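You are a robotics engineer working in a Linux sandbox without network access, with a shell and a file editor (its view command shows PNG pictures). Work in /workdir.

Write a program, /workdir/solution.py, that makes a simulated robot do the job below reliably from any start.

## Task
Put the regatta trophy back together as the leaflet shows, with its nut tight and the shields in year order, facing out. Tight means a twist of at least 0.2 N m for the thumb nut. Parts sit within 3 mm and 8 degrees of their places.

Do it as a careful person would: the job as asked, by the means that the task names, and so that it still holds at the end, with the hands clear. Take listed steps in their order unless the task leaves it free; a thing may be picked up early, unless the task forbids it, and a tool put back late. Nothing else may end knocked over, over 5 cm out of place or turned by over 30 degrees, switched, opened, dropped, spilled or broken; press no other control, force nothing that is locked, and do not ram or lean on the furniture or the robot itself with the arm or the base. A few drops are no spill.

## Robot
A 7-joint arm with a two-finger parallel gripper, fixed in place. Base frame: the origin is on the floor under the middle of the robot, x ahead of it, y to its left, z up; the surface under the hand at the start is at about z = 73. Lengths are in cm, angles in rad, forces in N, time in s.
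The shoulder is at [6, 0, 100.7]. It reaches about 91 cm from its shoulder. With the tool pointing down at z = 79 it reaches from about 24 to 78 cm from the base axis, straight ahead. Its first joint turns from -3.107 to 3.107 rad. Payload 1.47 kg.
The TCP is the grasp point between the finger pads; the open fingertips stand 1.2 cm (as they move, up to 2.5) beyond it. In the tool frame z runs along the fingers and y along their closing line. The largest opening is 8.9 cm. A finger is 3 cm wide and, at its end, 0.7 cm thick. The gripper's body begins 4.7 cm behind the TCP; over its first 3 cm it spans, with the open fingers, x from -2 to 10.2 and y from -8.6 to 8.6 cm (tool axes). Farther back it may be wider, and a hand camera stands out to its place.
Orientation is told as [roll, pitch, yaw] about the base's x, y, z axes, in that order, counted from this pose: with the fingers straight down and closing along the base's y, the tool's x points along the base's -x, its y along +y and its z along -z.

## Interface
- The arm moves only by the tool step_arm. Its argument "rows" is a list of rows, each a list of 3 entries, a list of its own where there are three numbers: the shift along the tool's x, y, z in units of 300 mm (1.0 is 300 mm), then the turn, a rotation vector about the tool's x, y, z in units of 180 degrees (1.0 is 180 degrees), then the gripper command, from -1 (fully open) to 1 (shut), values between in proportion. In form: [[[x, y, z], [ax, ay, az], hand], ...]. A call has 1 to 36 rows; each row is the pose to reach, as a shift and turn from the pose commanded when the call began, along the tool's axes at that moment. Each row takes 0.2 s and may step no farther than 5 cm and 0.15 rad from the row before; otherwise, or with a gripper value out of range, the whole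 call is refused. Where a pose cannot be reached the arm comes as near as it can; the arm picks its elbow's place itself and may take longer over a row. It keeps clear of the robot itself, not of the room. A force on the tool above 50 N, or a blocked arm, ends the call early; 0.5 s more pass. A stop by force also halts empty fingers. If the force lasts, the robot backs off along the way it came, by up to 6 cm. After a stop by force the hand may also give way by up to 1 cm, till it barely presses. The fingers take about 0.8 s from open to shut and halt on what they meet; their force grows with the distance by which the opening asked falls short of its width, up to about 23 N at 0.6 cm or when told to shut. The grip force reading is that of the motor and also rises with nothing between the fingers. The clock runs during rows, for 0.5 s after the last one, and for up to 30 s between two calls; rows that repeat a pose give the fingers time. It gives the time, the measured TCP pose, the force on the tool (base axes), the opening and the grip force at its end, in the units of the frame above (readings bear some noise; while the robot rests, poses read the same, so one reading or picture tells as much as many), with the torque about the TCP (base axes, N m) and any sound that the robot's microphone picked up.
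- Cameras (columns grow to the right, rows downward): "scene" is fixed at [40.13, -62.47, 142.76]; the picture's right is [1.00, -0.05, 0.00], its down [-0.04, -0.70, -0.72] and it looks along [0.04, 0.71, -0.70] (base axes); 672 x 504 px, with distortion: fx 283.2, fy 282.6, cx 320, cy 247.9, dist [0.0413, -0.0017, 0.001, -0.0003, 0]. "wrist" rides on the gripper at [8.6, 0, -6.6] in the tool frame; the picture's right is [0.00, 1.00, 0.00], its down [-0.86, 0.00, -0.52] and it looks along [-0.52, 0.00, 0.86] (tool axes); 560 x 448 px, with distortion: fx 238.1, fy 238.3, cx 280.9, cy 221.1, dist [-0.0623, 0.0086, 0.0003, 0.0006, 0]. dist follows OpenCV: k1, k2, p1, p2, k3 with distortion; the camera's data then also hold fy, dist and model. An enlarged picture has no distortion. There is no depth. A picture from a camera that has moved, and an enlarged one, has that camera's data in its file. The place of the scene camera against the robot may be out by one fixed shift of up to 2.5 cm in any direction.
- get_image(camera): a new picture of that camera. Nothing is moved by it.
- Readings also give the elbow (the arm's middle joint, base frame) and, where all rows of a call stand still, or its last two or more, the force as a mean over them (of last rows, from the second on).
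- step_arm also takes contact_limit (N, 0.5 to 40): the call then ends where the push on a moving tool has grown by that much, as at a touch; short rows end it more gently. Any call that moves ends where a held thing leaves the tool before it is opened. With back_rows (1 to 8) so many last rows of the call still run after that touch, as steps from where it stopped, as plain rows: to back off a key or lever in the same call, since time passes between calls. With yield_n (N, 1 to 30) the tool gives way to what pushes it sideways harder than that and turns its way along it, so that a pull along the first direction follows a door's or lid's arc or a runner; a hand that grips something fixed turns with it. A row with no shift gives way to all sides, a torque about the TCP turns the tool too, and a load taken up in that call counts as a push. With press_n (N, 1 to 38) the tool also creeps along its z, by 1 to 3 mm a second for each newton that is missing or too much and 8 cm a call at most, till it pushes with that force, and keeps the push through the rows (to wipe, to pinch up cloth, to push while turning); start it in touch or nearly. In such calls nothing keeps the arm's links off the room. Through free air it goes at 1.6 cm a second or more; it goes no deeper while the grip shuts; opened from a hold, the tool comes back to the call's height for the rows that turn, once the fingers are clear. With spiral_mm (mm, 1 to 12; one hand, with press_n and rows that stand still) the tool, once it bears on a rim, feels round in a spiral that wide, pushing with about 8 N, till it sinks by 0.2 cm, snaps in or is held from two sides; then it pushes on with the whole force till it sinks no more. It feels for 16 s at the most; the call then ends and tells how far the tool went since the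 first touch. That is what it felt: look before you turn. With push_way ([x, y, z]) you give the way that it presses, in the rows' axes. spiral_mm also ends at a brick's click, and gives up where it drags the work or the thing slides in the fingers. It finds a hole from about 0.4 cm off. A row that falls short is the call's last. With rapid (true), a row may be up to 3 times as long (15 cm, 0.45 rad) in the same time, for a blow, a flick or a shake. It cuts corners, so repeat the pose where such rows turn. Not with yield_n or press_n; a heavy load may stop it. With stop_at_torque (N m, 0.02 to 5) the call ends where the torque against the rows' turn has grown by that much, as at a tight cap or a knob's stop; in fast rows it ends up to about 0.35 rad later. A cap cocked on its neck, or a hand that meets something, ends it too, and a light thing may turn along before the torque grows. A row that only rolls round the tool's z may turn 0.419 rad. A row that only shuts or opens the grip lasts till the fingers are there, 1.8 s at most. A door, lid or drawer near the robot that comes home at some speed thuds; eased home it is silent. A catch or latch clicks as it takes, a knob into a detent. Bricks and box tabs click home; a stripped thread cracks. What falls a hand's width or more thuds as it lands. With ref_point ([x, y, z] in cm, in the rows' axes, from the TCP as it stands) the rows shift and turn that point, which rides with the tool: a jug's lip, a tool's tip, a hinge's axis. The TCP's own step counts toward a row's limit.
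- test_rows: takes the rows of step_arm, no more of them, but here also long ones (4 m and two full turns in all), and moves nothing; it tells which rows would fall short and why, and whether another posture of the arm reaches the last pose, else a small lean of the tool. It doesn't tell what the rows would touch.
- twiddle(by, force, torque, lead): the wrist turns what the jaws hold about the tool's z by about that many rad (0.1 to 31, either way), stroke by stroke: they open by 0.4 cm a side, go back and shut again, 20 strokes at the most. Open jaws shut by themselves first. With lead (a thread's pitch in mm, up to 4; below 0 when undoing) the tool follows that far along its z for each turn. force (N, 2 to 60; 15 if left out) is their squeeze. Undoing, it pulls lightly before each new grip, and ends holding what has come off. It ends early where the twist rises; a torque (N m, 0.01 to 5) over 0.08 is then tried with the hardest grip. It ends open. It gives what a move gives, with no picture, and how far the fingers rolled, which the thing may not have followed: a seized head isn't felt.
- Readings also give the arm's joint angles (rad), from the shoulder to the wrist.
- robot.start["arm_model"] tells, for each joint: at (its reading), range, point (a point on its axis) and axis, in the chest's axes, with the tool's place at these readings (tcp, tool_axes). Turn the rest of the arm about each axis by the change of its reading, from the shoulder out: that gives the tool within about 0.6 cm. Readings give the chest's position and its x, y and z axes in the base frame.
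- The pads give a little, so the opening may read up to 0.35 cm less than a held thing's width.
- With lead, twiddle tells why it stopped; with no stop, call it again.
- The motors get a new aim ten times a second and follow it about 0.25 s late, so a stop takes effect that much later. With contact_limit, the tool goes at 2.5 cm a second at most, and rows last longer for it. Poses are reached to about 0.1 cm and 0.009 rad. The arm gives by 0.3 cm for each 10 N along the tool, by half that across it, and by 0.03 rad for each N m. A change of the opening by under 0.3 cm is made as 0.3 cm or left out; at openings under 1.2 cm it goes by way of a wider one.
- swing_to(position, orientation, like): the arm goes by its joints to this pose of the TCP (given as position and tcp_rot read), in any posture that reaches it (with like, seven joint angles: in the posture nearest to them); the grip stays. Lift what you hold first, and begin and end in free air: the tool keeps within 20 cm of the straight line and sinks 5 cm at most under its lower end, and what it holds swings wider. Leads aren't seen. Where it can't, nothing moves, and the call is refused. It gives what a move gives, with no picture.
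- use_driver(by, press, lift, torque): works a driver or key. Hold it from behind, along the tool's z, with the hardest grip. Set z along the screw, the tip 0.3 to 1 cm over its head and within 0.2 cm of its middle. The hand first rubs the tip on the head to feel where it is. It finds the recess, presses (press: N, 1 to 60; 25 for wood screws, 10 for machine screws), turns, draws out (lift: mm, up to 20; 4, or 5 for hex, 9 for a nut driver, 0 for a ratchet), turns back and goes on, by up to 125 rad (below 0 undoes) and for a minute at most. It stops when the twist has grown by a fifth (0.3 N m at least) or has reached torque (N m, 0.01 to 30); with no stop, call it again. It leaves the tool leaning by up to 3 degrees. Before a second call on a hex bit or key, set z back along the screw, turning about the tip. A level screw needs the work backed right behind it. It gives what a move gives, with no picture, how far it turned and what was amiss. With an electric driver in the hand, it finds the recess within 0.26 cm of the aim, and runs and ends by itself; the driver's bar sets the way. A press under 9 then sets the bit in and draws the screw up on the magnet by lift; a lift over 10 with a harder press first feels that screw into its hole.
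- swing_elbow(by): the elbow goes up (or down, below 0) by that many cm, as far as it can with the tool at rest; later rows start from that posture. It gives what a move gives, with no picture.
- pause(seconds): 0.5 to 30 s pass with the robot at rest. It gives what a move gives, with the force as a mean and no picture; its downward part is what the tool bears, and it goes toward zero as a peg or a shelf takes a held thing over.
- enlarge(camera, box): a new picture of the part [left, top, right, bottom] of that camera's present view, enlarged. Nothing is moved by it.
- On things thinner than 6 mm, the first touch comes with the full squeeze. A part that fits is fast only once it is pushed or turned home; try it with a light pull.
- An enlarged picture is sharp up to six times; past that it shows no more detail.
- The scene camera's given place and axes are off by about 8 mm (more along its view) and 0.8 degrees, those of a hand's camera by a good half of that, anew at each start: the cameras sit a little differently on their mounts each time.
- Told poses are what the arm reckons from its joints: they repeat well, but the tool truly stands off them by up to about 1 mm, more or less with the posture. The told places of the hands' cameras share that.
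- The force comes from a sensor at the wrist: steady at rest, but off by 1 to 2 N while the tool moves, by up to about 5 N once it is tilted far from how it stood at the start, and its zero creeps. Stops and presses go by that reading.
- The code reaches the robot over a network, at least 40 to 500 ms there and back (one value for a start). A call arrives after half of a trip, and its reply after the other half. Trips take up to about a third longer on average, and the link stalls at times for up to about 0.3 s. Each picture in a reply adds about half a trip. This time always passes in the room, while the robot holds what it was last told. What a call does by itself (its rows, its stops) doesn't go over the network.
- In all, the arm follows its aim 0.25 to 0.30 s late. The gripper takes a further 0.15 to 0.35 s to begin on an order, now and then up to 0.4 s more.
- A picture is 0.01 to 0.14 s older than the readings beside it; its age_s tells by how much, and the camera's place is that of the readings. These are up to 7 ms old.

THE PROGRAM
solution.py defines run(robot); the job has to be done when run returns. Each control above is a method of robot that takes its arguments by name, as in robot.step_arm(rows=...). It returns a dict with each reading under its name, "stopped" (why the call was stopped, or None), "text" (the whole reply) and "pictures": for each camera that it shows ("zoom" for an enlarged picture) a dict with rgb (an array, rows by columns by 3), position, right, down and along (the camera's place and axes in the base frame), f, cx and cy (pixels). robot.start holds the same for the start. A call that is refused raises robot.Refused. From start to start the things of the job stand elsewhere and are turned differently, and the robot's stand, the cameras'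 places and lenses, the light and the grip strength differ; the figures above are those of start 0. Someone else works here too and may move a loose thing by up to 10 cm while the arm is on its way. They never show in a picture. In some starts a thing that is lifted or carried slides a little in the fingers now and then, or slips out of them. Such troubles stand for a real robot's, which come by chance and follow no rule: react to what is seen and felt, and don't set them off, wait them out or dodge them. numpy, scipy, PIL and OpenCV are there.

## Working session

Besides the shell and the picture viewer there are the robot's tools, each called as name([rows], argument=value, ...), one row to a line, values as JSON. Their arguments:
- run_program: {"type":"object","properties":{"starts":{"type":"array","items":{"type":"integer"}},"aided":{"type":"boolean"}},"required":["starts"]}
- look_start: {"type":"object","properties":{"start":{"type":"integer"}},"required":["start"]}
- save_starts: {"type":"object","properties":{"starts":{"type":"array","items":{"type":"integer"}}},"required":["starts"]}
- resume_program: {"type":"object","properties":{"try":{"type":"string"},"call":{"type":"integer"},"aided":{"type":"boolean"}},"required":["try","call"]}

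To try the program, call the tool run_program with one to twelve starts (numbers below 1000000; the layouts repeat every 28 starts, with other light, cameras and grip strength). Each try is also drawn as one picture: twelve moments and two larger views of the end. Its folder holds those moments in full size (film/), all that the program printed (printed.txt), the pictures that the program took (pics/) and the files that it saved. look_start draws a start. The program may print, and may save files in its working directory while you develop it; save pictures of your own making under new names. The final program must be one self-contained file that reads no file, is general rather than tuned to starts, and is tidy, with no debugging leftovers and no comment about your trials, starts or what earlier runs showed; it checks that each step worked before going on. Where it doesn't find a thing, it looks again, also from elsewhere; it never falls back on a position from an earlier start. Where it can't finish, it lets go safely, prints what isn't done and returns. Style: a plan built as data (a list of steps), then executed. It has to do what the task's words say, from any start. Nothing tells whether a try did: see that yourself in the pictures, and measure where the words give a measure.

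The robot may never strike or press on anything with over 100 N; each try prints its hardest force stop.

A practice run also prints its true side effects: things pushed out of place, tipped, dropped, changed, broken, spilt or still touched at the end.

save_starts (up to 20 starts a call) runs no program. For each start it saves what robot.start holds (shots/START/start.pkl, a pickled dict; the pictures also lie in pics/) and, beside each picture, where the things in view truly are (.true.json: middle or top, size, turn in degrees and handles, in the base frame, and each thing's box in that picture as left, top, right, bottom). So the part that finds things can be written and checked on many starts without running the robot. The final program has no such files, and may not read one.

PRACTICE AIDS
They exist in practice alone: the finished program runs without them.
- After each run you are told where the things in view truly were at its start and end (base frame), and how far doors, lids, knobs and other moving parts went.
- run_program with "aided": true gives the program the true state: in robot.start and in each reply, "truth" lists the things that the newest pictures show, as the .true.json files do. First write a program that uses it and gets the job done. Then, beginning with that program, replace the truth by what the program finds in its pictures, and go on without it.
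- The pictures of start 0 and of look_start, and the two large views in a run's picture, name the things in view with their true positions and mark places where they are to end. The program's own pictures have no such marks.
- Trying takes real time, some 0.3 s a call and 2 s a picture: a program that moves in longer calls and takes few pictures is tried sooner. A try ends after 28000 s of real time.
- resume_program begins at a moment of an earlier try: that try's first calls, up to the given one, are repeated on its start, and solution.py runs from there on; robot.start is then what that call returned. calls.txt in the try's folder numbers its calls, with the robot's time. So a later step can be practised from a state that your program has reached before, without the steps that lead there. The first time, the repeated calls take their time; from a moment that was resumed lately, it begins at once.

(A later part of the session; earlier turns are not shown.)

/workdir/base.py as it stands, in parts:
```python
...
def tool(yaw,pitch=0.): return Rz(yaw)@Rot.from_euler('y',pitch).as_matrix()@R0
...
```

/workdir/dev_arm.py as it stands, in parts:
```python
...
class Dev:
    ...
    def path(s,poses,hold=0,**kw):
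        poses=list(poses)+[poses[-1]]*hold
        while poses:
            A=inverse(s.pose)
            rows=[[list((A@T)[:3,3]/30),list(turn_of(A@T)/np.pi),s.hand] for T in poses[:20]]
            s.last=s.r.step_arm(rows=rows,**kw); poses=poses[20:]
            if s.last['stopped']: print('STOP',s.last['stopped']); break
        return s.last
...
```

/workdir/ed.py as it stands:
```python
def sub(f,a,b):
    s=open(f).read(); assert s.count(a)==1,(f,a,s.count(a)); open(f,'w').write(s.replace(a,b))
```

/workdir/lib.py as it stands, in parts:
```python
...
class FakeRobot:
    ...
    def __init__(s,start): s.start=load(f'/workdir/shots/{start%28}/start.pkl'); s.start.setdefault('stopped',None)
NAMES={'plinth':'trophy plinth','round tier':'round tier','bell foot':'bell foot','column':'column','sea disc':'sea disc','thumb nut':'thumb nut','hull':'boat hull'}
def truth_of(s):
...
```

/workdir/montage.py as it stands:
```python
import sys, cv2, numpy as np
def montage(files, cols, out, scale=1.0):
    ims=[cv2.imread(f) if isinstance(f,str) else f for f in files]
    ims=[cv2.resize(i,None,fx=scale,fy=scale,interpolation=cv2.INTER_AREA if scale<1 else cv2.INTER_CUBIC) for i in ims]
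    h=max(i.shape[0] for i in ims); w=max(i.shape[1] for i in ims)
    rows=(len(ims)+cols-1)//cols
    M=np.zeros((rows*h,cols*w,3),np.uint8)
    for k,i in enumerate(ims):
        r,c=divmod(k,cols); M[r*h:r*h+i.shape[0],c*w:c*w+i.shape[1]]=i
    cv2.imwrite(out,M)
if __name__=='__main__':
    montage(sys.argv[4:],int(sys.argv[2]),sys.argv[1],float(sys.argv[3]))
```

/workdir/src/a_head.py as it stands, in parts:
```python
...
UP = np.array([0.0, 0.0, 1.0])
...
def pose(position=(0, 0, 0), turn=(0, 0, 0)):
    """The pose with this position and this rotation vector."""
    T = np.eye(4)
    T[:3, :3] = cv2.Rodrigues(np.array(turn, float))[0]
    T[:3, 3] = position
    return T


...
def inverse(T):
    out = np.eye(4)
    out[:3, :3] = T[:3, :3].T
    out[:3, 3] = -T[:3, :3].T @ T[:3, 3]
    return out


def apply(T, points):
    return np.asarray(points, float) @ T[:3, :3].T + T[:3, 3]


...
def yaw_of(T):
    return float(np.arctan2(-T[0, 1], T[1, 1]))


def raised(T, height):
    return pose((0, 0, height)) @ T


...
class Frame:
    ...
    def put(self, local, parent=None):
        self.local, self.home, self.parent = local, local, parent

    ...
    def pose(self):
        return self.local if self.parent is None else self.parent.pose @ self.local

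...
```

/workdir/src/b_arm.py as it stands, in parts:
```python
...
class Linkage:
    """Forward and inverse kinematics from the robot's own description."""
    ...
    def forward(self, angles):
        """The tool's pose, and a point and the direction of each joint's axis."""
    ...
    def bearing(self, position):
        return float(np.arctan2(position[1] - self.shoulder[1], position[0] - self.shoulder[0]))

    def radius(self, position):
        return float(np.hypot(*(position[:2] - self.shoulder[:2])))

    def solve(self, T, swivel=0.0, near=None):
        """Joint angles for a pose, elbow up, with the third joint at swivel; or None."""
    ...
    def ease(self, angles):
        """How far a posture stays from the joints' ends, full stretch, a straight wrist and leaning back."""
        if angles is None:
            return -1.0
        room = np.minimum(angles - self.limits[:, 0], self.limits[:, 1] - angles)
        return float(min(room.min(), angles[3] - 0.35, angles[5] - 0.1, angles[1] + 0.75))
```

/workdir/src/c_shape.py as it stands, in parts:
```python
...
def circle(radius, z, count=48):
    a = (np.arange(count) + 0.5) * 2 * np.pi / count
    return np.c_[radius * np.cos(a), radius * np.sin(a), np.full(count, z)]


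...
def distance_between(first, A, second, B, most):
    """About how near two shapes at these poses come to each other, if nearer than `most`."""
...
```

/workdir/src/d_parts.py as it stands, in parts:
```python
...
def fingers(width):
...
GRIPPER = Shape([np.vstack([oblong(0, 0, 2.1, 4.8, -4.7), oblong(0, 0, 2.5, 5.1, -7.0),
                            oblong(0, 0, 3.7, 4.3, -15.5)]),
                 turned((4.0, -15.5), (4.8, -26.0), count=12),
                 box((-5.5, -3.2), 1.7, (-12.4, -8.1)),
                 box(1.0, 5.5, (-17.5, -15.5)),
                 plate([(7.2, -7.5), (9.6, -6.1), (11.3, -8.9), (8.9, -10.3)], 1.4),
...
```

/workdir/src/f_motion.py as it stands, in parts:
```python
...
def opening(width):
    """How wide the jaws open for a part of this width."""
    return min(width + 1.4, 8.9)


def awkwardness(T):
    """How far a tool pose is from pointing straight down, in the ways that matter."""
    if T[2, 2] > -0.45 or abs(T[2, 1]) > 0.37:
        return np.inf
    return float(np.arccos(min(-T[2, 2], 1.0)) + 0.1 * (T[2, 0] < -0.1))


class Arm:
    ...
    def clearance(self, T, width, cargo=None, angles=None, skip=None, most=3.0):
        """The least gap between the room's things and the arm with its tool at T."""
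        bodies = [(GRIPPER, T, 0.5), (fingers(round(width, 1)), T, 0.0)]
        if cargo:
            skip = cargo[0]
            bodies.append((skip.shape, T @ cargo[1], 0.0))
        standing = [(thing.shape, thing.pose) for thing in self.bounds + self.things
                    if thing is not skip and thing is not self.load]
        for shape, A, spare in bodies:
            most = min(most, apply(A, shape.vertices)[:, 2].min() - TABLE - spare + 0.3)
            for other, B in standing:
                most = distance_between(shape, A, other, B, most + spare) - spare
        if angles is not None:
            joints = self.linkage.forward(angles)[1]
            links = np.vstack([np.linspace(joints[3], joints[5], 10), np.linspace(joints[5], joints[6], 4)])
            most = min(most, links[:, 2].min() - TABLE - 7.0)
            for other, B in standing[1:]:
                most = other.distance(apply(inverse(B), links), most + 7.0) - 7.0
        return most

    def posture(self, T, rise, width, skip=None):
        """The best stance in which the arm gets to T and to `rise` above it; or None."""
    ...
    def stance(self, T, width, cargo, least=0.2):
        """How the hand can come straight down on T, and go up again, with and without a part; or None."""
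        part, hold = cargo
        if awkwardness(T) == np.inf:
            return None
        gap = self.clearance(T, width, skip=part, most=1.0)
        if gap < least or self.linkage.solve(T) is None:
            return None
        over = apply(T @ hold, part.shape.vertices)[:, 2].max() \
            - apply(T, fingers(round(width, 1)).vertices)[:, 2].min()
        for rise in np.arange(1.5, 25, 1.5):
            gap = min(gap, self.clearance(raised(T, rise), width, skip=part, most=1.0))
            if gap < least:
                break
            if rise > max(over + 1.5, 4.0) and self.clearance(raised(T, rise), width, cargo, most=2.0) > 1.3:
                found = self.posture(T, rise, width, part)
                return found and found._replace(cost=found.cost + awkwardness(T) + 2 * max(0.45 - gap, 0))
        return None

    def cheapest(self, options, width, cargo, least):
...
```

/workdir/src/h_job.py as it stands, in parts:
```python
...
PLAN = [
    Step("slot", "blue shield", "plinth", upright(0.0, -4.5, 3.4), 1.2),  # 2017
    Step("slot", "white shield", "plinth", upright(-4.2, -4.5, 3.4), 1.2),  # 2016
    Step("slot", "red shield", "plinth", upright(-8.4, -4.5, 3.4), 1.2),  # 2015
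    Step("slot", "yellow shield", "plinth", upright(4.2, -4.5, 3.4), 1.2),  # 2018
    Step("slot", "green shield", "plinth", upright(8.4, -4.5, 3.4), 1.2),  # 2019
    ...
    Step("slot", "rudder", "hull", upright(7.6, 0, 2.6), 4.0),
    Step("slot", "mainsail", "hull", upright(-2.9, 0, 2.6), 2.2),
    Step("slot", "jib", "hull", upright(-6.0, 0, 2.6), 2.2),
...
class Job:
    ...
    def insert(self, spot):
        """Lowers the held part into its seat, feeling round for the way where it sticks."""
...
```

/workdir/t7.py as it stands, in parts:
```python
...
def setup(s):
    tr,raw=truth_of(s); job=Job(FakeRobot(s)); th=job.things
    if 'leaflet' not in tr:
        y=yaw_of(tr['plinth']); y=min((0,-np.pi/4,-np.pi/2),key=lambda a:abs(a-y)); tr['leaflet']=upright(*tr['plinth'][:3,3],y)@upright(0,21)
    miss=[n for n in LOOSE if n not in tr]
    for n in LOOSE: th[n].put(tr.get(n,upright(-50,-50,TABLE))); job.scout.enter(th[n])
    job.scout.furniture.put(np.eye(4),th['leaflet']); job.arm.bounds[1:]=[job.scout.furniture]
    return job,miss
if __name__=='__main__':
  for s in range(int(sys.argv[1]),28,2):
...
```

```bash
cd /workdir; cat > t8.py <<'E'
from t7 import *
ims=[]
for s in map(int,sys.argv[1:]):
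    job,miss=setup(s); tr,raw=truth_of(s); im=np.full((520,400,3),255,np.uint8)
    P=lambda p:np.c_[(p[:,0]+15)*3.5,(95-p[:,1])*3.2].astype(np.int32)
    P=lambda p:np.c_[(p[:,0]+15)*3.4,(90-p[:,1])*3.4].astype(np.int32)
    for t in job.arm.bounds+job.arm.things:
        for c in t.shape.corners: cv2.polylines(im,[cv2.convexHull(P(apply(t.pose,c)))],True,(0,0,255) if t.name=='furniture' else (0,0,0),1)
    for r in (24,72): cv2.polylines(im,[P(circle(r,0)+(6,0,0))],True,(255,150,0),1)
    cv2.putText(im,f"{s} {'leaflet' in tr}",(5,20),0,0.6,(0,0,0),2); cv2.imwrite(f'tmp/lay{s}.png',im); ims.append(f'tmp/lay{s}.png')
    print(s,'leaflet' in tr,{n:round(job.arm.linkage.radius(job.things[n].middle),1) for n in ('rudder','mainsail','jib','thumb nut','plinth')},round(np.degrees(yaw_of(job.things['block'].pose)-job.arm.linkage.bearing(job.things['block'].middle))),round(np.degrees(yaw_of(tr['plinth']))))
os.system('python montage.py tmp/m.png 4 1 '+' '.join(ims))
E
python t8.py 4 18 21 8 10 1 17 12; python - <<'E'
import sys; sys.path.insert(0,'/workdir')
from lib import *
print([s for s in range(28) if 'leaflet' not in truth_of(s)[0]])
E
```

```text
4 False {'rudder': 54.2, 'mainsail': 56.8, 'jib': 63.0, 'thumb nut': 61.3, 'plinth': 58.2} -56 44
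18 False {'rudder': 61.3, 'mainsail': 64.4, 'jib': 70.0, 'thumb nut': 47.0, 'plinth': 66.4} -60 122
21 False {'rudder': 55.8, 'mainsail': 58.5, 'jib': 64.6, 'thumb nut': 68.8, 'plinth': 57.7} -57 142
8 True {'rudder': 72.0, 'mainsail': 70.6, 'jib': 80.7, 'thumb nut': 46.1, 'plinth': 61.5} -27 -42
10 True {'rudder': 76.7, 'mainsail': 74.3, 'jib': 85.0, 'thumb nut': 66.0, 'plinth': 58.6} -19 79
1 True {'rudder': 67.6, 'mainsail': 71.1, 'jib': 76.1, 'thumb nut': 35.6, 'plinth': 59.6} -64 148
17 False {'rudder': 64.2, 'mainsail': 65.9, 'jib': 73.2, 'thumb nut': 74.9, 'plinth': 63.3} -50 -46
12 True {'rudder': 48.8, 'mainsail': 52.3, 'jib': 57.4, 'thumb nut': 78.6, 'plinth': 53.2} -63 -68
[0, 3, 4, 5, 6, 16, 17, 18, 20, 21, 22, 25, 26]
```

View /workdir/tmp/m.png

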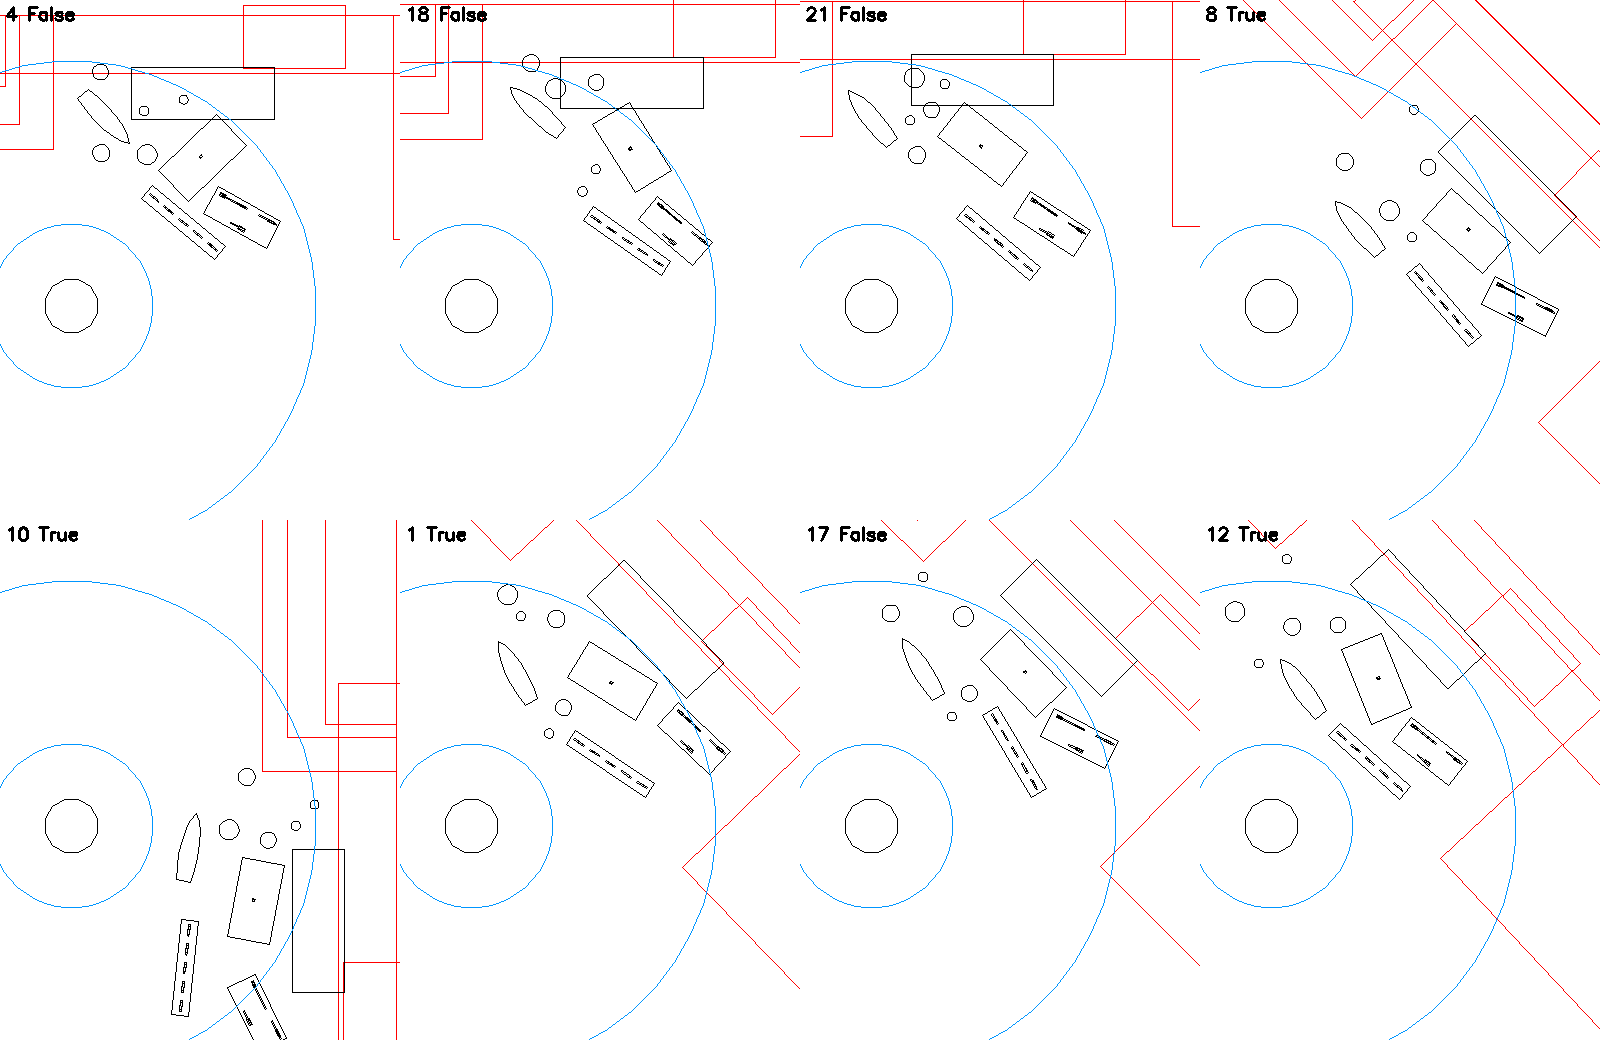

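```bash
cd /workdir; cat > t9.py <<'E'
from t7 import *
def why(arm,T,width,part):
    if awkwardness(T)==np.inf: return 'awk'
    out=[]
    for nm,sh,sp in (('G',GRIPPER,0.5),('F',fingers(round(width,1)),0)):
        for t in arm.bounds+arm.things:
            if t is not part:
                d=distance_between(sh,T,t.shape,t.pose,2)-sp
                if d<0.2: out.append(f'{nm}:{t.name}{d:.1f}')
    for r in (0,4.5):
        e=[]
        for sw in (0,0.4,-0.4,0.8,-0.8):
            q=arm.linkage.solve(raised(T,r),sw); e.append((arm.linkage.ease(q),q))
        b=max(e,key=lambda x:x[0]); out.append(f'ease{b[0]:.2f}'+(f'(el{b[1][3]:.2f} wr{b[1][5]:.2f} cl{arm.clearance(raised(T,r),width,None,b[1],part):.1f})' if b[1] is not None else ''))
    return ' '.join(out)
if __name__=='__main__':
  for a in sys.argv[1:]:
    s,name=a.split(':'); job,_=setup(int(s)); print('==',a)
    for step in PLAN:
        part=job.things[step.part]; base=job.things[step.base]
        if step.part==name: break
        part.put(step.seat,base)
    for i,g in enumerate(part.kind.grips):
        if g.cost>0: continue
        print(i,'lean',round(np.degrees(np.arcsin(g.tool[0,2]))),'cam',np.sign(g.tool[0,0]),'| pick',why(job.arm,part.pose@g.tool,opening(g.width),part),'| place',why(job.arm,base.pose@step.seat@g.tool,opening(g.width),part))
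E
python t9.py 1:jib 17:jib 8:rudder 10:rudder 10:jib; python -c "
from lib import *
print(Linkage(FakeRobot(0).start).limits.T)"
```

```text
== 1:jib
0 lean 0 cam -1.0 | pick ease-1.00 ease-1.00 | place ease1.09(el1.44 wr1.24 cl0.3) ease0.98(el1.33 wr1.36 cl0.8)
1 lean -15 cam -1.0 | pick ease-1.00 ease-1.00 | place G:mainsail0.0 ease1.17(el1.52 wr1.28 cl0.0) ease1.10(el1.45 wr1.24 cl0.8)
2 lean -25 cam -1.0 | pick ease-1.00 ease-1.00 | place G:mainsail-0.1 ease1.20(el1.56 wr1.30 cl-0.1) ease1.15(el1.50 wr1.29 cl0.7)
3 lean -35 cam -1.0 | pick ease-1.00 ease-1.00 | place G:mainsail-0.1 ease1.13(el1.62 wr1.23 cl-0.1) ease1.18(el1.53 wr1.42 cl0.7)
4 lean -45 cam -1.0 | pick ease-1.00 ease-1.00 | place G:mainsail-0.0 ease1.10(el1.66 wr1.20 cl-0.0) ease1.15(el1.58 wr1.36 cl0.6)
5 lean 15 cam -1.0 | pick ease-1.00 ease-1.00 | place ease0.94(el1.29 wr1.39 cl0.6) ease0.81(el1.16 wr1.51 cl0.6)
6 lean 30 cam -1.0 | pick ease0.36(el0.71 wr1.12 cl3.0) ease0.18(el0.53 wr1.26 cl3.0) | place ease0.77(el1.12 wr1.54 cl0.6) ease0.62(el0.97 wr1.67 cl0.6)
7 lean 0 cam 1.0 | pick ease-1.00 ease-1.00 | place ease1.09(el1.44 wr1.24 cl0.3) ease0.98(el1.33 wr1.36 cl0.8)
8 lean 15 cam 1.0 | pick ease-1.00 ease-1.00 | place ease0.94(el1.29 wr1.39 cl0.6) ease0.81(el1.16 wr1.51 cl0.6)
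9 lean 25 cam 1.0 | pick ease-1.00 ease-1.00 | place ease0.83(el1.18 wr1.49 cl0.6) ease0.69(el1.04 wr1.62 cl0.6)
10 lean 35 cam 1.0 | pick ease0.48(el0.83 wr1.03 cl3.0) ease0.40(el0.75 wr1.13 cl3.0) | place ease0.70(el1.05 wr1.59 cl0.6) ease0.55(el0.90 wr1.72 cl0.6)
11 lean 45 cam 1.0 | pick ease0.64(el0.99 wr0.89 cl3.0) ease0.60(el0.95 wr0.96 cl3.0) | place ease0.57(el0.92 wr1.70 cl0.6) ease0.39(el0.74 wr1.83 cl0.6)
12 lean -15 cam 1.0 | pick ease-1.00 ease-1.00 | place G:mainsail0.0 ease1.17(el1.52 wr1.28 cl0.0) ease1.10(el1.45 wr1.24 cl0.8)
13 lean -30 cam 1.0 | pick ease-1.00 ease-1.00 | place G:mainsail-0.1 ease1.22(el1.58 wr1.32 cl-0.1) ease1.15(el1.50 wr1.40 cl0.7)
== 17:jib
0 lean 0 cam -1.0 | pick ease-1.00 ease-1.00 | place ease0.82(el1.17 wr1.33 cl0.3) ease0.67(el1.02 wr1.47 cl0.8)
1 lean -15 cam -1.0 | pick ease-1.00 ease-1.00 | place G:mainsail0.0 ease0.87(el1.22 wr1.29 cl0.0) ease0.73(el1.08 wr1.42 cl0.8)
2 lean -25 cam -1.0 | pick ease-1.00 ease-1.00 | place G:mainsail-0.1 ease0.89(el1.24 wr1.28 cl-0.1) ease0.76(el1.11 wr1.39 cl0.7)
3 lean -35 cam -1.0 | pick ease-1.00 ease-1.00 | place G:mainsail-0.1 ease0.90(el1.25 wr1.26 cl-0.1) ease0.80(el1.15 wr1.37 cl0.7)
4 lean -45 cam -1.0 | pick ease-1.00 ease-1.00 | place G:mainsail-0.0 ease0.91(el1.26 wr1.27 cl-0.0) ease0.82(el1.17 wr1.36 cl0.6)
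5 lean 15 cam -1.0 | pick ease0.53(el0.88 wr1.11 cl3.0) ease0.41(el0.76 wr1.23 cl3.0) | place ease0.74(el1.09 wr1.40 cl0.6) ease0.58(el0.93 wr1.54 cl0.6)
6 lean 30 cam -1.0 | pick ease0.85(el1.20 wr0.95 cl3.0) ease0.81(el1.18 wr0.91 cl3.0) | place ease0.65(el1.00 wr1.48 cl0.6) ease0.48(el0.83 wr1.62 cl0.6)
7 lean 0 cam 1.0 | pick ease-1.00 ease-1.00 | place ease0.82(el1.17 wr1.33 cl0.3) ease0.67(el1.02 wr1.47 cl0.8)
8 lean 15 cam 1.0 | pick ease0.53(el0.88 wr1.11 cl3.0) ease0.41(el0.76 wr1.23 cl3.0) | place ease0.75(el1.10 wr1.40 cl0.6) ease0.58(el0.93 wr1.54 cl0.6)
9 lean 25 cam 1.0 | pick ease0.79(el1.15 wr0.89 cl3.0) ease0.75(el1.10 wr0.95 cl3.0) | place ease0.68(el1.03 wr1.46 cl0.6) ease0.51(el0.86 wr1.60 cl0.6)
10 lean 35 cam 1.0 | pick ease0.90(el1.25 wr1.10 cl3.0) ease0.87(el1.24 wr0.97 cl3.0) | place ease0.62(el0.97 wr1.50 cl0.6) ease0.45(el0.80 wr1.64 cl0.6)
11 lean 45 cam 1.0 | pick ease1.01(el1.36 wr1.11 cl3.0) ease0.99(el1.34 wr1.12 cl3.0) | place ease0.55(el0.90 wr1.56 cl0.6) ease0.38(el0.73 wr1.69 cl0.6)
12 lean -15 cam 1.0 | pick ease-1.00 ease-1.00 | place G:mainsail0.0 ease0.87(el1.22 wr1.29 cl0.0) ease0.73(el1.08 wr1.42 cl0.8)
13 lean -30 cam 1.0 | pick ease-1.00 ease-1.00 | place G:mainsail-0.1 ease0.90(el1.25 wr1.27 cl-0.1) ease0.78(el1.13 wr1.38 cl0.7)
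== 8:rudder
0 lean 0 cam -1.0 | pick ease-1.00 ease-1.00 | place ease0.86(el1.21 wr1.20 cl0.3) ease0.76(el1.11 wr1.31 cl3.0)
1 lean -15 cam -1.0 | pick ease-1.00 ease-1.00 | place ease0.45(el0.80 wr1.54 cl0.3) ease0.20(el0.55 wr1.72 cl3.0)
2 lean -25 cam -1.0 | pick ease-1.00 ease-1.00 | place ease-1.00 ease-1.00
3 lean -35 cam -1.0 | pick ease-1.00 ease-1.00 | place ease-1.00 ease-1.00
4 lean -45 cam -1.0 | pick ease-1.00 ease-1.00 | place ease-1.00 ease-1.00
5 lean 15 cam -1.0 | pick ease0.79(el1.14 wr1.01 cl-0.6) ease0.76(el1.12 wr1.07 cl1.4) | place ease1.05(el1.40 wr1.17 cl0.3) ease1.01(el1.36 wr1.14 cl3.0)
6 lean 30 cam -1.0 | pick ease0.68(el1.43 wr0.78 cl-1.2) ease0.70(el1.44 wr0.80 cl0.0) | place ease1.04(el1.55 wr1.14 cl0.3) ease1.08(el1.50 wr1.18 cl3.0)
7 lean 0 cam 1.0 | pick ease-1.00 ease-1.00 | place ease0.86(el1.21 wr1.20 cl0.3) ease0.76(el1.11 wr1.31 cl3.0)
8 lean 15 cam 1.0 | pick ease0.81(el1.16 wr0.91 cl-0.6) ease0.80(el1.15 wr0.93 cl1.4) | place ease1.05(el1.40 wr1.17 cl0.3) ease1.01(el1.36 wr1.14 cl3.0)
9 lean 25 cam 1.0 | pick ease0.73(el1.35 wr0.83 cl-1.2) ease0.77(el1.35 wr0.87 cl0.6) | place ease1.04(el1.50 wr1.14 cl0.3) ease1.09(el1.46 wr1.19 cl3.0)
10 lean 35 cam 1.0 | pick F:mainsail-0.1 ease0.64(el1.48 wr0.74 cl-1.3) ease0.65(el1.50 wr0.75 cl-0.7) | place ease1.05(el1.58 wr1.15 cl0.4) ease1.09(el1.55 wr1.19 cl3.0)
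11 lean 45 cam 1.0 | pick F:mainsail-0.6 ease0.63(el1.57 wr0.73 cl-1.2) ease0.62(el1.59 wr0.72 cl-1.2) | place ease1.08(el1.64 wr1.21 cl0.4) ease1.13(el1.62 wr1.23 cl3.0)
12 lean -15 cam 1.0 | pick ease-1.00 ease-1.00 | place ease0.45(el0.80 wr1.54 cl0.3) ease0.20(el0.55 wr1.72 cl3.0)
13 lean -30 cam 1.0 | pick ease-1.00 ease-1.00 | place ease-1.00 ease-1.00
== 10:rudder
0 lean 0 cam -1.0 | pick ease-1.00 ease-1.00 | place ease0.97(el1.72 wr1.07 cl0.3) ease1.06(el1.66 wr1.16 cl3.0)
1 lean -15 cam -1.0 | pick ease-1.00 ease-1.00 | place ease1.05(el1.71 wr1.18 cl0.3) ease1.11(el1.65 wr1.26 cl3.0)
2 lean -25 cam -1.0 | pick ease-1.00 ease-1.00 | place ease1.03(el1.70 wr1.17 cl0.3) ease1.09(el1.65 wr1.25 cl3.0)
3 lean -35 cam -1.0 | pick ease-1.00 ease-1.00 | place ease1.00(el1.69 wr1.18 cl0.4) ease1.09(el1.66 wr1.19 cl3.0)
4 lean -45 cam -1.0 | pick ease-1.00 ease-1.00 | place ease0.99(el1.68 wr1.18 cl0.4) ease1.07(el1.66 wr1.17 cl3.0)
5 lean 15 cam -1.0 | pick ease0.30(el0.65 wr1.05 cl-0.6) ease0.25(el0.60 wr1.10 cl1.4) | place ease1.13(el1.66 wr1.23 cl0.3) ease1.21(el1.60 wr1.31 cl3.0)
6 lean 30 cam -1.0 | pick ease0.66(el1.16 wr0.76 cl-1.2) ease0.70(el1.17 wr0.80 cl0.0) | place ease1.23(el1.58 wr1.44 cl0.3) ease1.20(el1.57 wr1.31 cl3.0)
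7 lean 0 cam 1.0 | pick ease-1.00 ease-1.00 | place ease0.97(el1.72 wr1.07 cl0.3) ease1.06(el1.66 wr1.16 cl3.0)
8 lean 15 cam 1.0 | pick ease0.32(el0.67 wr1.00 cl-0.6) ease0.24(el0.59 wr1.11 cl1.4) | place ease1.03(el1.68 wr1.13 cl0.3) ease1.10(el1.62 wr1.23 cl3.0)
9 lean 25 cam 1.0 | pick ease0.70(el1.05 wr0.86 cl-1.2) ease0.70(el1.05 wr0.91 cl0.6) | place ease1.04(el1.65 wr1.17 cl0.3) ease1.12(el1.60 wr1.22 cl3.0)
10 lean 35 cam 1.0 | pick F:mainsail-0.1 ease0.59(el1.24 wr0.69 cl-1.3) ease0.62(el1.26 wr0.72 cl-0.7) | place ease1.05(el1.61 wr1.20 cl0.4) ease1.14(el1.57 wr1.24 cl3.0)
11 lean 45 cam 1.0 | pick F:mainsail-0.6 ease0.52(el1.34 wr0.62 cl-1.2) ease0.52(el1.37 wr0.62 cl-1.2) | place ease1.11(el1.58 wr1.21 cl0.4) ease1.15(el1.53 wr1.30 cl3.0)
12 lean -15 cam 1.0 | pick ease-1.00 ease-1.00 | place ease1.08(el1.71 wr1.18 cl0.3) ease1.16(el1.65 wr1.26 cl3.0)
13 lean -30 cam 1.0 | pick ease-1.00 ease-1.00 | place ease1.25(el1.67 wr1.35 cl0.3) ease1.27(el1.62 wr1.41 cl3.0)
== 10:jib
0 lean 0 cam -1.0 | pick ease-1.00 ease-1.00 | place ease1.14(el1.49 wr1.28 cl0.3) ease1.04(el1.39 wr1.34 cl0.8)
1 lean -15 cam -1.0 | pick ease-1.00 ease-1.00 | place G:mainsail0.0 ease1.16(el1.57 wr1.26 cl0.0) ease1.13(el1.49 wr1.29 cl0.8)
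2 lean -25 cam -1.0 | pick ease-1.00 ease-1.00 | place G:mainsail-0.1 ease1.19(el1.61 wr1.29 cl-0.1) ease1.17(el1.52 wr1.37 cl0.7)
3 lean -35 cam -1.0 | pick ease-1.00 ease-1.00 | place G:mainsail-0.1 ease1.13(el1.66 wr1.23 cl-0.1) ease1.18(el1.57 wr1.42 cl0.7)
4 lean -45 cam -1.0 | pick ease-1.00 ease-1.00 | place G:mainsail-0.0 ease1.11(el1.69 wr1.21 cl-0.0) ease1.13(el1.62 wr1.37 cl0.6)
5 lean 15 cam -1.0 | pick ease-1.00 ease-1.00 | place ease1.02(el1.37 wr1.35 cl0.6) ease0.90(el1.25 wr1.48 cl0.6)
6 lean 30 cam -1.0 | pick ease-1.00 ease-1.00 | place ease0.87(el1.22 wr1.49 cl0.6) ease0.74(el1.09 wr1.61 cl0.6)
7 lean 0 cam 1.0 | pick ease-1.00 ease-1.00 | place ease1.14(el1.49 wr1.27 cl0.3) ease1.04(el1.39 wr1.34 cl0.8)
8 lean 15 cam 1.0 | pick ease-1.00 ease-1.00 | place ease1.02(el1.37 wr1.35 cl0.6) ease0.90(el1.25 wr1.48 cl0.6)
9 lean 25 cam 1.0 | pick ease-1.00 ease-1.00 | place ease0.92(el1.27 wr1.45 cl0.6) ease0.80(el1.15 wr1.57 cl0.6)
10 lean 35 cam 1.0 | pick ease-1.00 ease-1.00 | place ease0.82(el1.17 wr1.54 cl0.6) ease0.69(el1.04 wr1.66 cl0.6)
11 lean 45 cam 1.0 | pick ease0.39(el0.74 wr0.51 cl3.0) ease0.40(el0.75 wr0.53 cl3.0) | place ease0.70(el1.05 wr1.64 cl0.6) ease0.58(el0.93 wr1.75 cl0.6)
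12 lean -15 cam 1.0 | pick ease-1.00 ease-1.00 | place G:mainsail0.0 ease1.16(el1.57 wr1.26 cl0.0) ease1.13(el1.49 wr1.29 cl0.8)
13 lean -30 cam 1.0 | pick ease-1.00 ease-1.00 | place G:mainsail-0.1 ease1.21(el1.62 wr1.31 cl-0.1) ease1.19(el1.55 wr1.39 cl0.7)
[[-3.054 -2.025 -3.054 -0.052 -3.054 -1.658 -3.054]
 [ 3.054  2.059  3.054  3.159  3.054  3.107  3.054]]
```

```bash
cd /workdir; python - <<'E'
from lib import *
L=Linkage(FakeRobot(0).start); T,p,a=L.forward(L.rest); print(apply(inverse(T),p)); print(a@T[:3,:3]); print(np.linalg.norm(np.diff(p,axis=0),axis=1))
im=cv2.imread('runs/014_start10/film.png'); print(im.shape)
E
ls runs/014_start10/film
```

```text
[[ 19.3   -36.247   3.663]
 [ 19.3   -36.247   3.663]
 [ 22.44  -42.201 -24.852]
 [ 20.034 -37.691 -26.056]
 [  3.564  -6.714 -24.684]
 [  3.564  -6.714 -24.684]
 [  0.002  -0.001 -14.98 ]]
[[ 0.001 -0.    -1.   ]
 [ 0.887  0.461  0.001]
 [ 0.107 -0.203 -0.973]
 [ 0.883  0.469 -0.001]
 [-0.453  0.853  0.259]
 [ 0.883  0.469 -0.   ]
 [-0.    -0.     1.   ]]
[ 0.    29.299  5.252 35.11   0.    12.325]
(1000, 1280, 3)
00_0s.png
01_35s.png
02_61s.png
03_98s.png
04_148s.png
05_208s.png
06_262s.png
07_373s.png
08_429s.png
09_534s.png
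10_576s.png
11_583s.png
```

View /workdir/runs/014_start10/film.png

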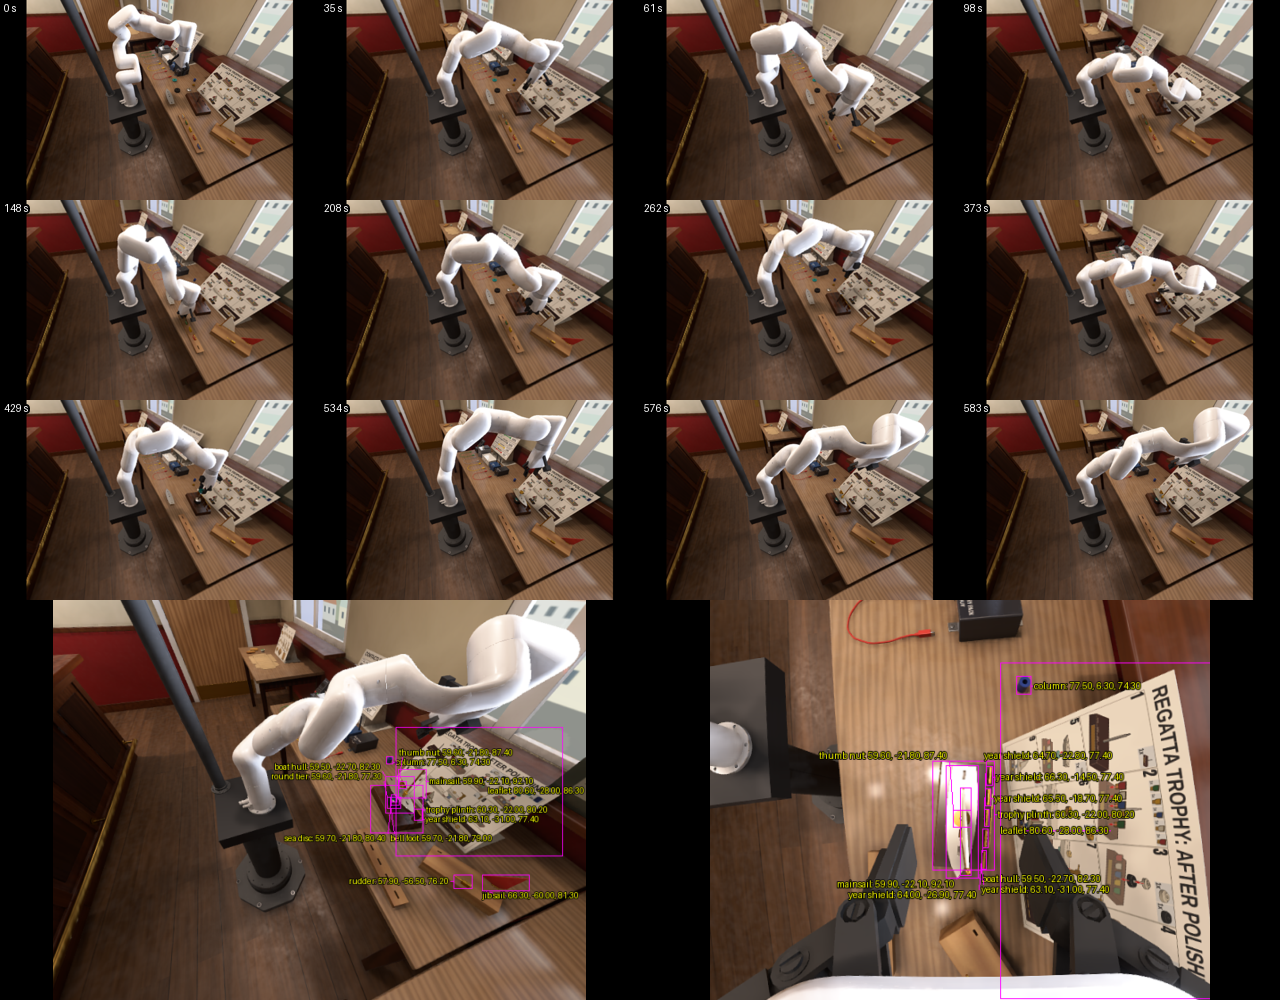

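```bash
cd /workdir; python - <<'E'
from ed import sub
f='src/f_motion.py'
sub(f,'''            joints = self.linkage.forward(angles)[1]
            links = np.vstack([np.linspace(joints[3], joints[5], 10), np.linspace(joints[5], joints[6], 4)])
''','''            elbow, wrist = self.linkage.forward(angles)[1][[3, 5]]
            links = np.vstack([np.linspace(elbow, wrist, 10), np.linspace(wrist, apply(T, -24.7 * UP), 3)])
''')
sub(f,'''        for rise in np.arange(1.5, 25, 1.5):
            gap = min(gap, self.clearance(raised(T, rise), width, skip=part, most=1.0))
            if gap < least:
                break
            if rise > max(over + 1.5, 4.0) and self.clearance(raised(T, rise), width, cargo, most=2.0) > 1.3:
                found = self.posture(T, rise, width, part)
                return found and found._replace(cost=found.cost + awkwardness(T) + 2 * max(0.45 - gap, 0))
        return None
''','''        hovers = []
        for rise in np.arange(1.5, 25, 1.5):
            gap = min(gap, self.clearance(raised(T, rise), width, skip=part, most=1.0))
            if gap < least:
                break
            room = self.clearance(raised(T, rise), width, cargo, most=2.0) if rise > max(over + 1.5, 4.0) else 0
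            if room > 0.6:
                hovers.append((rise, awkwardness(T) + 2 * max(0.45 - gap, 0) + 0.5 * (room < 1.3)))
            if room > 1.3:
                break
        for rise, cost in reversed(hovers):
            found = self.posture(T, rise, width, part)
            if found:
                return found._replace(cost=found.cost + cost)
        return None
''')
sub('t7.py',"y=yaw_of(tr['plinth']); y=min((0,-np.pi/4,-np.pi/2),key=lambda a:abs(a-y));","y=-np.pi/4 if tr['plinth'][1,3]>0 else -np.pi/2;")
E
(OMP_NUM_THREADS=1 timeout 560 python t7.py 0 > tmp/a.txt 2>&1 &  OMP_NUM_THREADS=1 timeout 560 python t7.py 1 > tmp/b.txt 2>&1; wait); cat tmp/a.txt tmp/b.txt | grep -E "NONE|TIER|TIGHT|short|EDGE|^(1|8|10|17) "
```

```text
4  blu 0.0/0.0 TIER1 whi 0.0/0.0 red 0.0/0.0 yel 0.0/0.0 gre 0.3/0.3 rou 0.8/0.8 bel 0.6/1.0 col 0.3/0.3 sea 0.0/0.0 hul 0.0/0.0 thu 0.0/0.0 rud 0.3/0.3 mai 0.0/0.0 jib 0.0/0.2 21
8  blu 0.7/0.7 whi 0.0/0.0 red 0.0/0.0 yel 0.0/0.0 gre 0.0/0.0 rou 0.8/0.8 bel 0.6/0.9 col 0.3/0.3 sea 0.0/0.0 hul 0.1/0.0 thu 0.0/0.0 rud 0.7/0.6 mai 0.3/0.3 jib 0.6/0.6 19
10  blu 0.6/0.7 whi 0.0/0.0 red 0.0/0.0 yel 0.0/0.0 gre 0.0/0.0 rou 0.8/0.8 bel 0.6/0.9 col 0.3/0.3 sea 0.0/0.0 hul 0.1/0.0 thu 0.0/0.0 rud 1.0/0.6 mai 0.3/0.3 jib 0.8/1.7 19
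12  blu 0.7/0.7 whi 0.0/0.0 red 0.0/0.0 yel 0.0/0.0 gre 0.0/0.0 rou 0.8/0.8 bel 0.6/0.9 col 0.3/0.3 sea 0.0/0.0 hul 0.0/0.0 thu 0.4/0.5 TIER1 rud 0.3/0.4 mai 0.0/0.0 jib 0.0/0.2 21
24  blu 0.7/0.7 whi 0.0/0.0 red 0.0/0.0 yel 0.0/0.0 gre 0.0/0.0 rou 0.8/0.8 bel 0.6/0.9 col 0.3/0.3 sea 0.0/0.0 hul 0.0/0.0 thu 0.3/0.3 TIER1 rud 0.3/0.3 mai 0.0/0.0 jib 0.0/0.2 20
26  blu 0.7/0.7 whi 0.0/0.0 red 0.0/0.0 yel 0.0/0.0 gre 0.0/0.0 rou 0.8/1.0 bel 0.7/0.9 col 0.5/0.4 sea 0.0/0.0 hul 0.0/0.0 thu 0.3/0.3 TIER1 rud 0.3/0.3 mai 0.0/0.0 jib 0.0/0.2 24
1  blu 0.7/0.7 whi 0.0/0.0 red 0.0/0.0 yel 0.0/0.0 gre 0.0/0.0 rou 0.8/0.8 bel 0.7/0.9 col 0.3/0.3 sea 0.0/0.0 hul 0.0/0.0 thu 0.1/0.0 rud 0.3/0.3 mai 0.3/0.3 jib 0.6/1.3 19
17  blu 0.7/0.7 whi 0.0/0.0 red 0.0/0.0 yel 0.0/0.0 gre 0.0/0.0 rou 0.8/1.2 bel 0.7/0.9 col 0.3/0.3 sea 0.0/0.0 hul 0.0/0.0 thu 0.3/0.3 TIER1 rud 0.3/0.3 mai 0.0/0.0 jib 0.3/0.8 22
25  blu 0.7/0.7 whi 0.0/0.0 red 0.0/0.0 yel 0.0/0.0 gre 0.0/0.0 rou 0.8/0.8 bel 0.6/0.9 col 0.3/0.3 sea 0.0/0.0 hul 0.0/0.0 thu 0.3/0.3 TIER1 rud 0.3/0.3 mai 0.0/0.0 jib 0.0/0.2 21
```

```bash
cd /workdir; python t9.py "4:blue shield" "0:blue shield" "23:blue shield" | cut -c1-20,60-220; python t8.py 4 23; ls runs/014_start4 runs/006_start4
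```

```text
== 4:blue shield
0 lean 0 cam -1.0 | 0.57(el2.44 wr0.67 cl2.4) | place G:plinth-0.7 F:plinth-0.3 ease0.32(el1.73 wr0.95 cl-0.7) ease0.26(el1.71 wr1.01 cl-0.4)
1 lean -15 cam -1.0 se0.75(el2.35 wr0.85 cl2.7) | place G:plinth-0.7 F:plinth-0.1 ease0.24(el1.34 wr1.39 cl-0.7) ease0.22(el1.30 wr1.46 cl0.0)
2 lean -25 cam -1.0 se0.80(el2.30 wr0.90 cl2.9) | place G:plinth-0.4 ease0.19(el0.96 wr1.71 cl-0.4) ease0.17(el0.90 wr1.80 cl0.4)
3 lean -35 cam -1.0 se0.78(el2.22 wr1.01 cl3.0) | place ease-1.00 ease-1.00
4 lean -45 cam -1.0 se0.73(el2.14 wr1.12 cl3.0) | place ease-1.00 ease-1.00
5 lean 15 cam -1.0 |e0.57(el2.46 wr0.67 cl2.7) | place G:plinth-0.7 F:plinth-0.1 ease0.45(el2.00 wr0.55 cl-0.7) ease0.34(el2.01 wr0.59 cl0.0)
6 lean 30 cam -1.0 |e0.73(el2.43 wr0.84 cl2.9) | place G:plinth-0.0 ease0.19(el2.11 wr0.29 cl-0.0) ease0.15(el2.16 wr0.25 cl0.7)
7 lean 0 cam 1.0 | p.57(el2.44 wr0.67 cl2.4) | place G:plinth-0.7 F:plinth-0.3 ease0.85(el1.73 wr0.95 cl-0.7) ease0.91(el1.71 wr1.01 cl-0.4)
8 lean 15 cam 1.0 | 0.57(el2.46 wr0.67 cl2.7) | place G:plinth-0.7 F:plinth-0.1 ease0.45(el2.00 wr0.55 cl-0.7) ease0.49(el2.01 wr0.59 cl0.0)
9 lean 25 cam 1.0 | 0.67(el2.45 wr0.77 cl2.9) | place G:plinth-0.4 ease0.25(el2.09 wr0.35 cl-0.4) ease0.24(el2.14 wr0.34 cl0.4)
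10 lean 35 cam 1.0 |e0.74(el2.42 wr0.93 cl3.0) | place ease0.16(el2.10 wr0.26 cl0.4) ease0.10(el2.16 wr0.20 cl0.8)
11 lean 45 cam 1.0 |e0.71(el2.41 wr0.89 cl3.0) | place ease0.19(el2.11 wr0.29 cl1.1) ease-0.53(el2.42 wr-0.43 cl1.1)
12 lean -15 cam 1.0 se0.75(el2.35 wr0.85 cl2.7) | place G:plinth-0.7 F:plinth-0.1 ease1.02(el1.37 wr1.26 cl-0.7) ease0.98(el1.33 wr1.35 cl0.0)
13 lean -30 cam 1.0 se0.94(el2.22 wr1.14 cl2.9) | place G:plinth-0.0 ease0.31(el0.66 wr1.82 cl-0.0) ease0.15(el0.50 wr1.97 cl0.7)
== 0:blue shield
0 lean 0 cam -1.0 | 0.56(el2.48 wr0.66 cl2.4) | place G:plinth-0.7 F:plinth-0.3 ease0.70(el2.01 wr0.80 cl-0.7) ease0.77(el2.00 wr0.87 cl-0.4)
1 lean -15 cam -1.0 se0.74(el2.39 wr0.84 cl2.7) | place G:plinth-0.7 F:plinth-0.1 ease0.80(el1.96 wr0.99 cl-0.7) ease0.90(el1.95 wr1.03 cl0.0)
2 lean -25 cam -1.0 se0.81(el2.33 wr0.91 cl2.9) | place G:plinth-0.4 ease0.80(el1.95 wr0.90 cl-0.4) ease0.89(el1.94 wr0.99 cl0.4)
3 lean -35 cam -1.0 se0.75(el2.25 wr1.02 cl3.0) | place ease0.84(el1.91 wr0.94 cl0.4) ease0.93(el1.90 wr1.03 cl0.8)
4 lean -45 cam -1.0 se0.70(el2.17 wr1.12 cl3.0) | place ease0.86(el1.87 wr0.96 cl-0.4) ease0.94(el1.86 wr1.04 cl1.2)
5 lean 15 cam -1.0 |e0.56(el2.50 wr0.66 cl2.7) | place G:plinth-0.7 F:plinth-0.1 ease0.86(el1.97 wr0.96 cl-0.7) ease0.91(el1.96 wr1.01 cl0.0)
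6 lean 30 cam -1.0 |e0.68(el2.48 wr0.81 cl2.9) | place G:plinth-0.0 ease1.10(el1.91 wr1.20 cl-0.0) ease1.13(el1.91 wr1.23 cl0.7)
7 lean 0 cam 1.0 | p.56(el2.48 wr0.66 cl2.4) | place G:plinth-0.7 F:plinth-0.3 ease0.70(el2.01 wr0.80 cl-0.7) ease0.77(el2.00 wr0.87 cl-0.4)
8 lean 15 cam 1.0 | 0.56(el2.50 wr0.66 cl2.7) | place G:plinth-0.7 F:plinth-0.1 ease0.85(el1.97 wr0.96 cl-0.7) ease0.91(el1.96 wr1.01 cl0.0)
9 lean 25 cam 1.0 | 0.64(el2.49 wr0.74 cl2.9) | place G:plinth-0.4 ease0.82(el1.96 wr0.96 cl-0.4) ease0.91(el1.95 wr1.03 cl0.4)
10 lean 35 cam 1.0 |e0.70(el2.46 wr0.90 cl3.0) | place ease0.80(el1.95 wr0.90 cl0.4) ease0.89(el1.94 wr0.99 cl0.8)
11 lean 45 cam 1.0 |e0.69(el2.45 wr0.91 cl3.0) | place ease0.80(el1.92 wr0.90 cl1.1) ease0.89(el1.91 wr0.99 cl1.2)
12 lean -15 cam 1.0 se0.74(el2.39 wr0.84 cl2.7) | place G:plinth-0.7 F:plinth-0.1 ease0.89(el1.96 wr0.99 cl-0.7) ease0.93(el1.95 wr1.03 cl0.0)
13 lean -30 cam 1.0 se0.90(el2.26 wr1.12 cl2.9) | place G:plinth-0.0 ease1.14(el1.88 wr1.24 cl-0.0) ease1.17(el1.87 wr1.27 cl0.7)
== 23:blue shield
0 lean 0 cam -1.0 | 0.43(el2.73 wr0.65 cl2.4) | place G:plinth-0.7 F:plinth-0.3 ease0.35(el2.20 wr0.70 cl-0.7) ease0.23(el2.18 wr0.79 cl-0.4)
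1 lean -15 cam -1.0 se0.56(el2.60 wr0.86 cl2.7) | place G:plinth-0.7 F:plinth-0.1 ease0.32(el1.91 wr1.11 cl-0.7) ease0.26(el1.88 wr1.19 cl0.0)
2 lean -25 cam -1.0 se0.57(el2.51 wr0.98 cl2.9) | place G:plinth-0.4 ease0.32(el1.69 wr1.37 cl-0.4) ease0.29(el1.66 wr1.45 cl0.4)
3 lean -35 cam -1.0 se0.49(el2.40 wr1.13 cl3.0) | place ease0.33(el1.44 wr1.63 cl0.4) ease0.31(el1.42 wr1.71 cl0.8)
4 lean -45 cam -1.0 se0.50(el2.31 wr1.23 cl3.0) | place ease0.32(el1.15 wr1.90 cl0.9) ease0.32(el1.13 wr1.97 cl1.2)
5 lean 15 cam -1.0 |e0.37(el2.79 wr0.64 cl2.7) | place G:plinth-0.7 F:plinth-0.1 ease0.22(el2.42 wr0.32 cl-0.7) ease0.23(el2.44 wr0.38 cl0.0)
6 lean 30 cam -1.0 |e0.37(el2.78 wr0.90 cl2.9) | place G:plinth-0.0 ease0.07(el2.42 wr0.17 cl-0.0) ease-0.06(el2.54 wr0.04 cl0.7)
7 lean 0 cam 1.0 | p.43(el2.73 wr0.65 cl2.4) | place G:plinth-0.7 F:plinth-0.3 ease0.60(el2.20 wr0.70 cl-0.7) ease0.69(el2.18 wr0.79 cl-0.4)
8 lean 15 cam 1.0 | 0.37(el2.79 wr0.64 cl2.7) | place G:plinth-0.7 F:plinth-0.1 ease0.22(el2.42 wr0.32 cl-0.7) ease0.28(el2.44 wr0.38 cl0.0)
9 lean 25 cam 1.0 | 0.36(el2.80 wr0.72 cl2.9) | place G:plinth-0.4 ease0.08(el2.45 wr0.18 cl-0.4) ease0.02(el2.57 wr0.12 cl0.4)
10 lean 35 cam 1.0 |e0.38(el2.78 wr0.96 cl3.0) | place ease-0.49(el2.69 wr-0.39 cl0.4) ease-0.33(el2.70 wr-0.23 cl0.8)
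11 lean 45 cam 1.0 |e0.39(el2.77 wr1.05 cl3.0) | place ease-0.83(el2.75 wr-0.73 cl1.1) ease-0.67(el2.78 wr-0.57 cl1.2)
12 lean -15 cam 1.0 se0.56(el2.59 wr0.89 cl2.7) | place G:plinth-0.7 F:plinth-0.1 ease1.03(el1.91 wr1.13 cl-0.7) ease1.10(el1.88 wr1.20 cl0.0)
13 lean -30 cam 1.0 se0.71(el2.45 wr1.09 cl2.9) | place G:plinth-0.0 ease1.24(el1.59 wr1.42 cl-0.0) ease1.21(el1.56 wr1.51 cl0.7)
4 False {'rudder': 54.2, 'mainsail': 56.8, 'jib': 63.0, 'thumb nut': 61.3, 'plinth': 58.2} -56 44
23 True {'rudder': 44.3, 'mainsail': 49.5, 'jib': 51.9, 'thumb nut': 57.9, 'plinth': 48.2} -79 3
runs/006_start4:
calls.txt
film
film.png
pics
plinth.pkl
plinth_w.pkl
printed.txt
solution.py
strip.pkl
strip_w.pkl

runs/014_start4:
calls.txt
film
film.png
pics
printed.txt
solution.py
sweep0.pkl
sweep1.pkl
sweep2.pkl
sweep3.pkl
sweep4.pkl
sweep5.pkl
```

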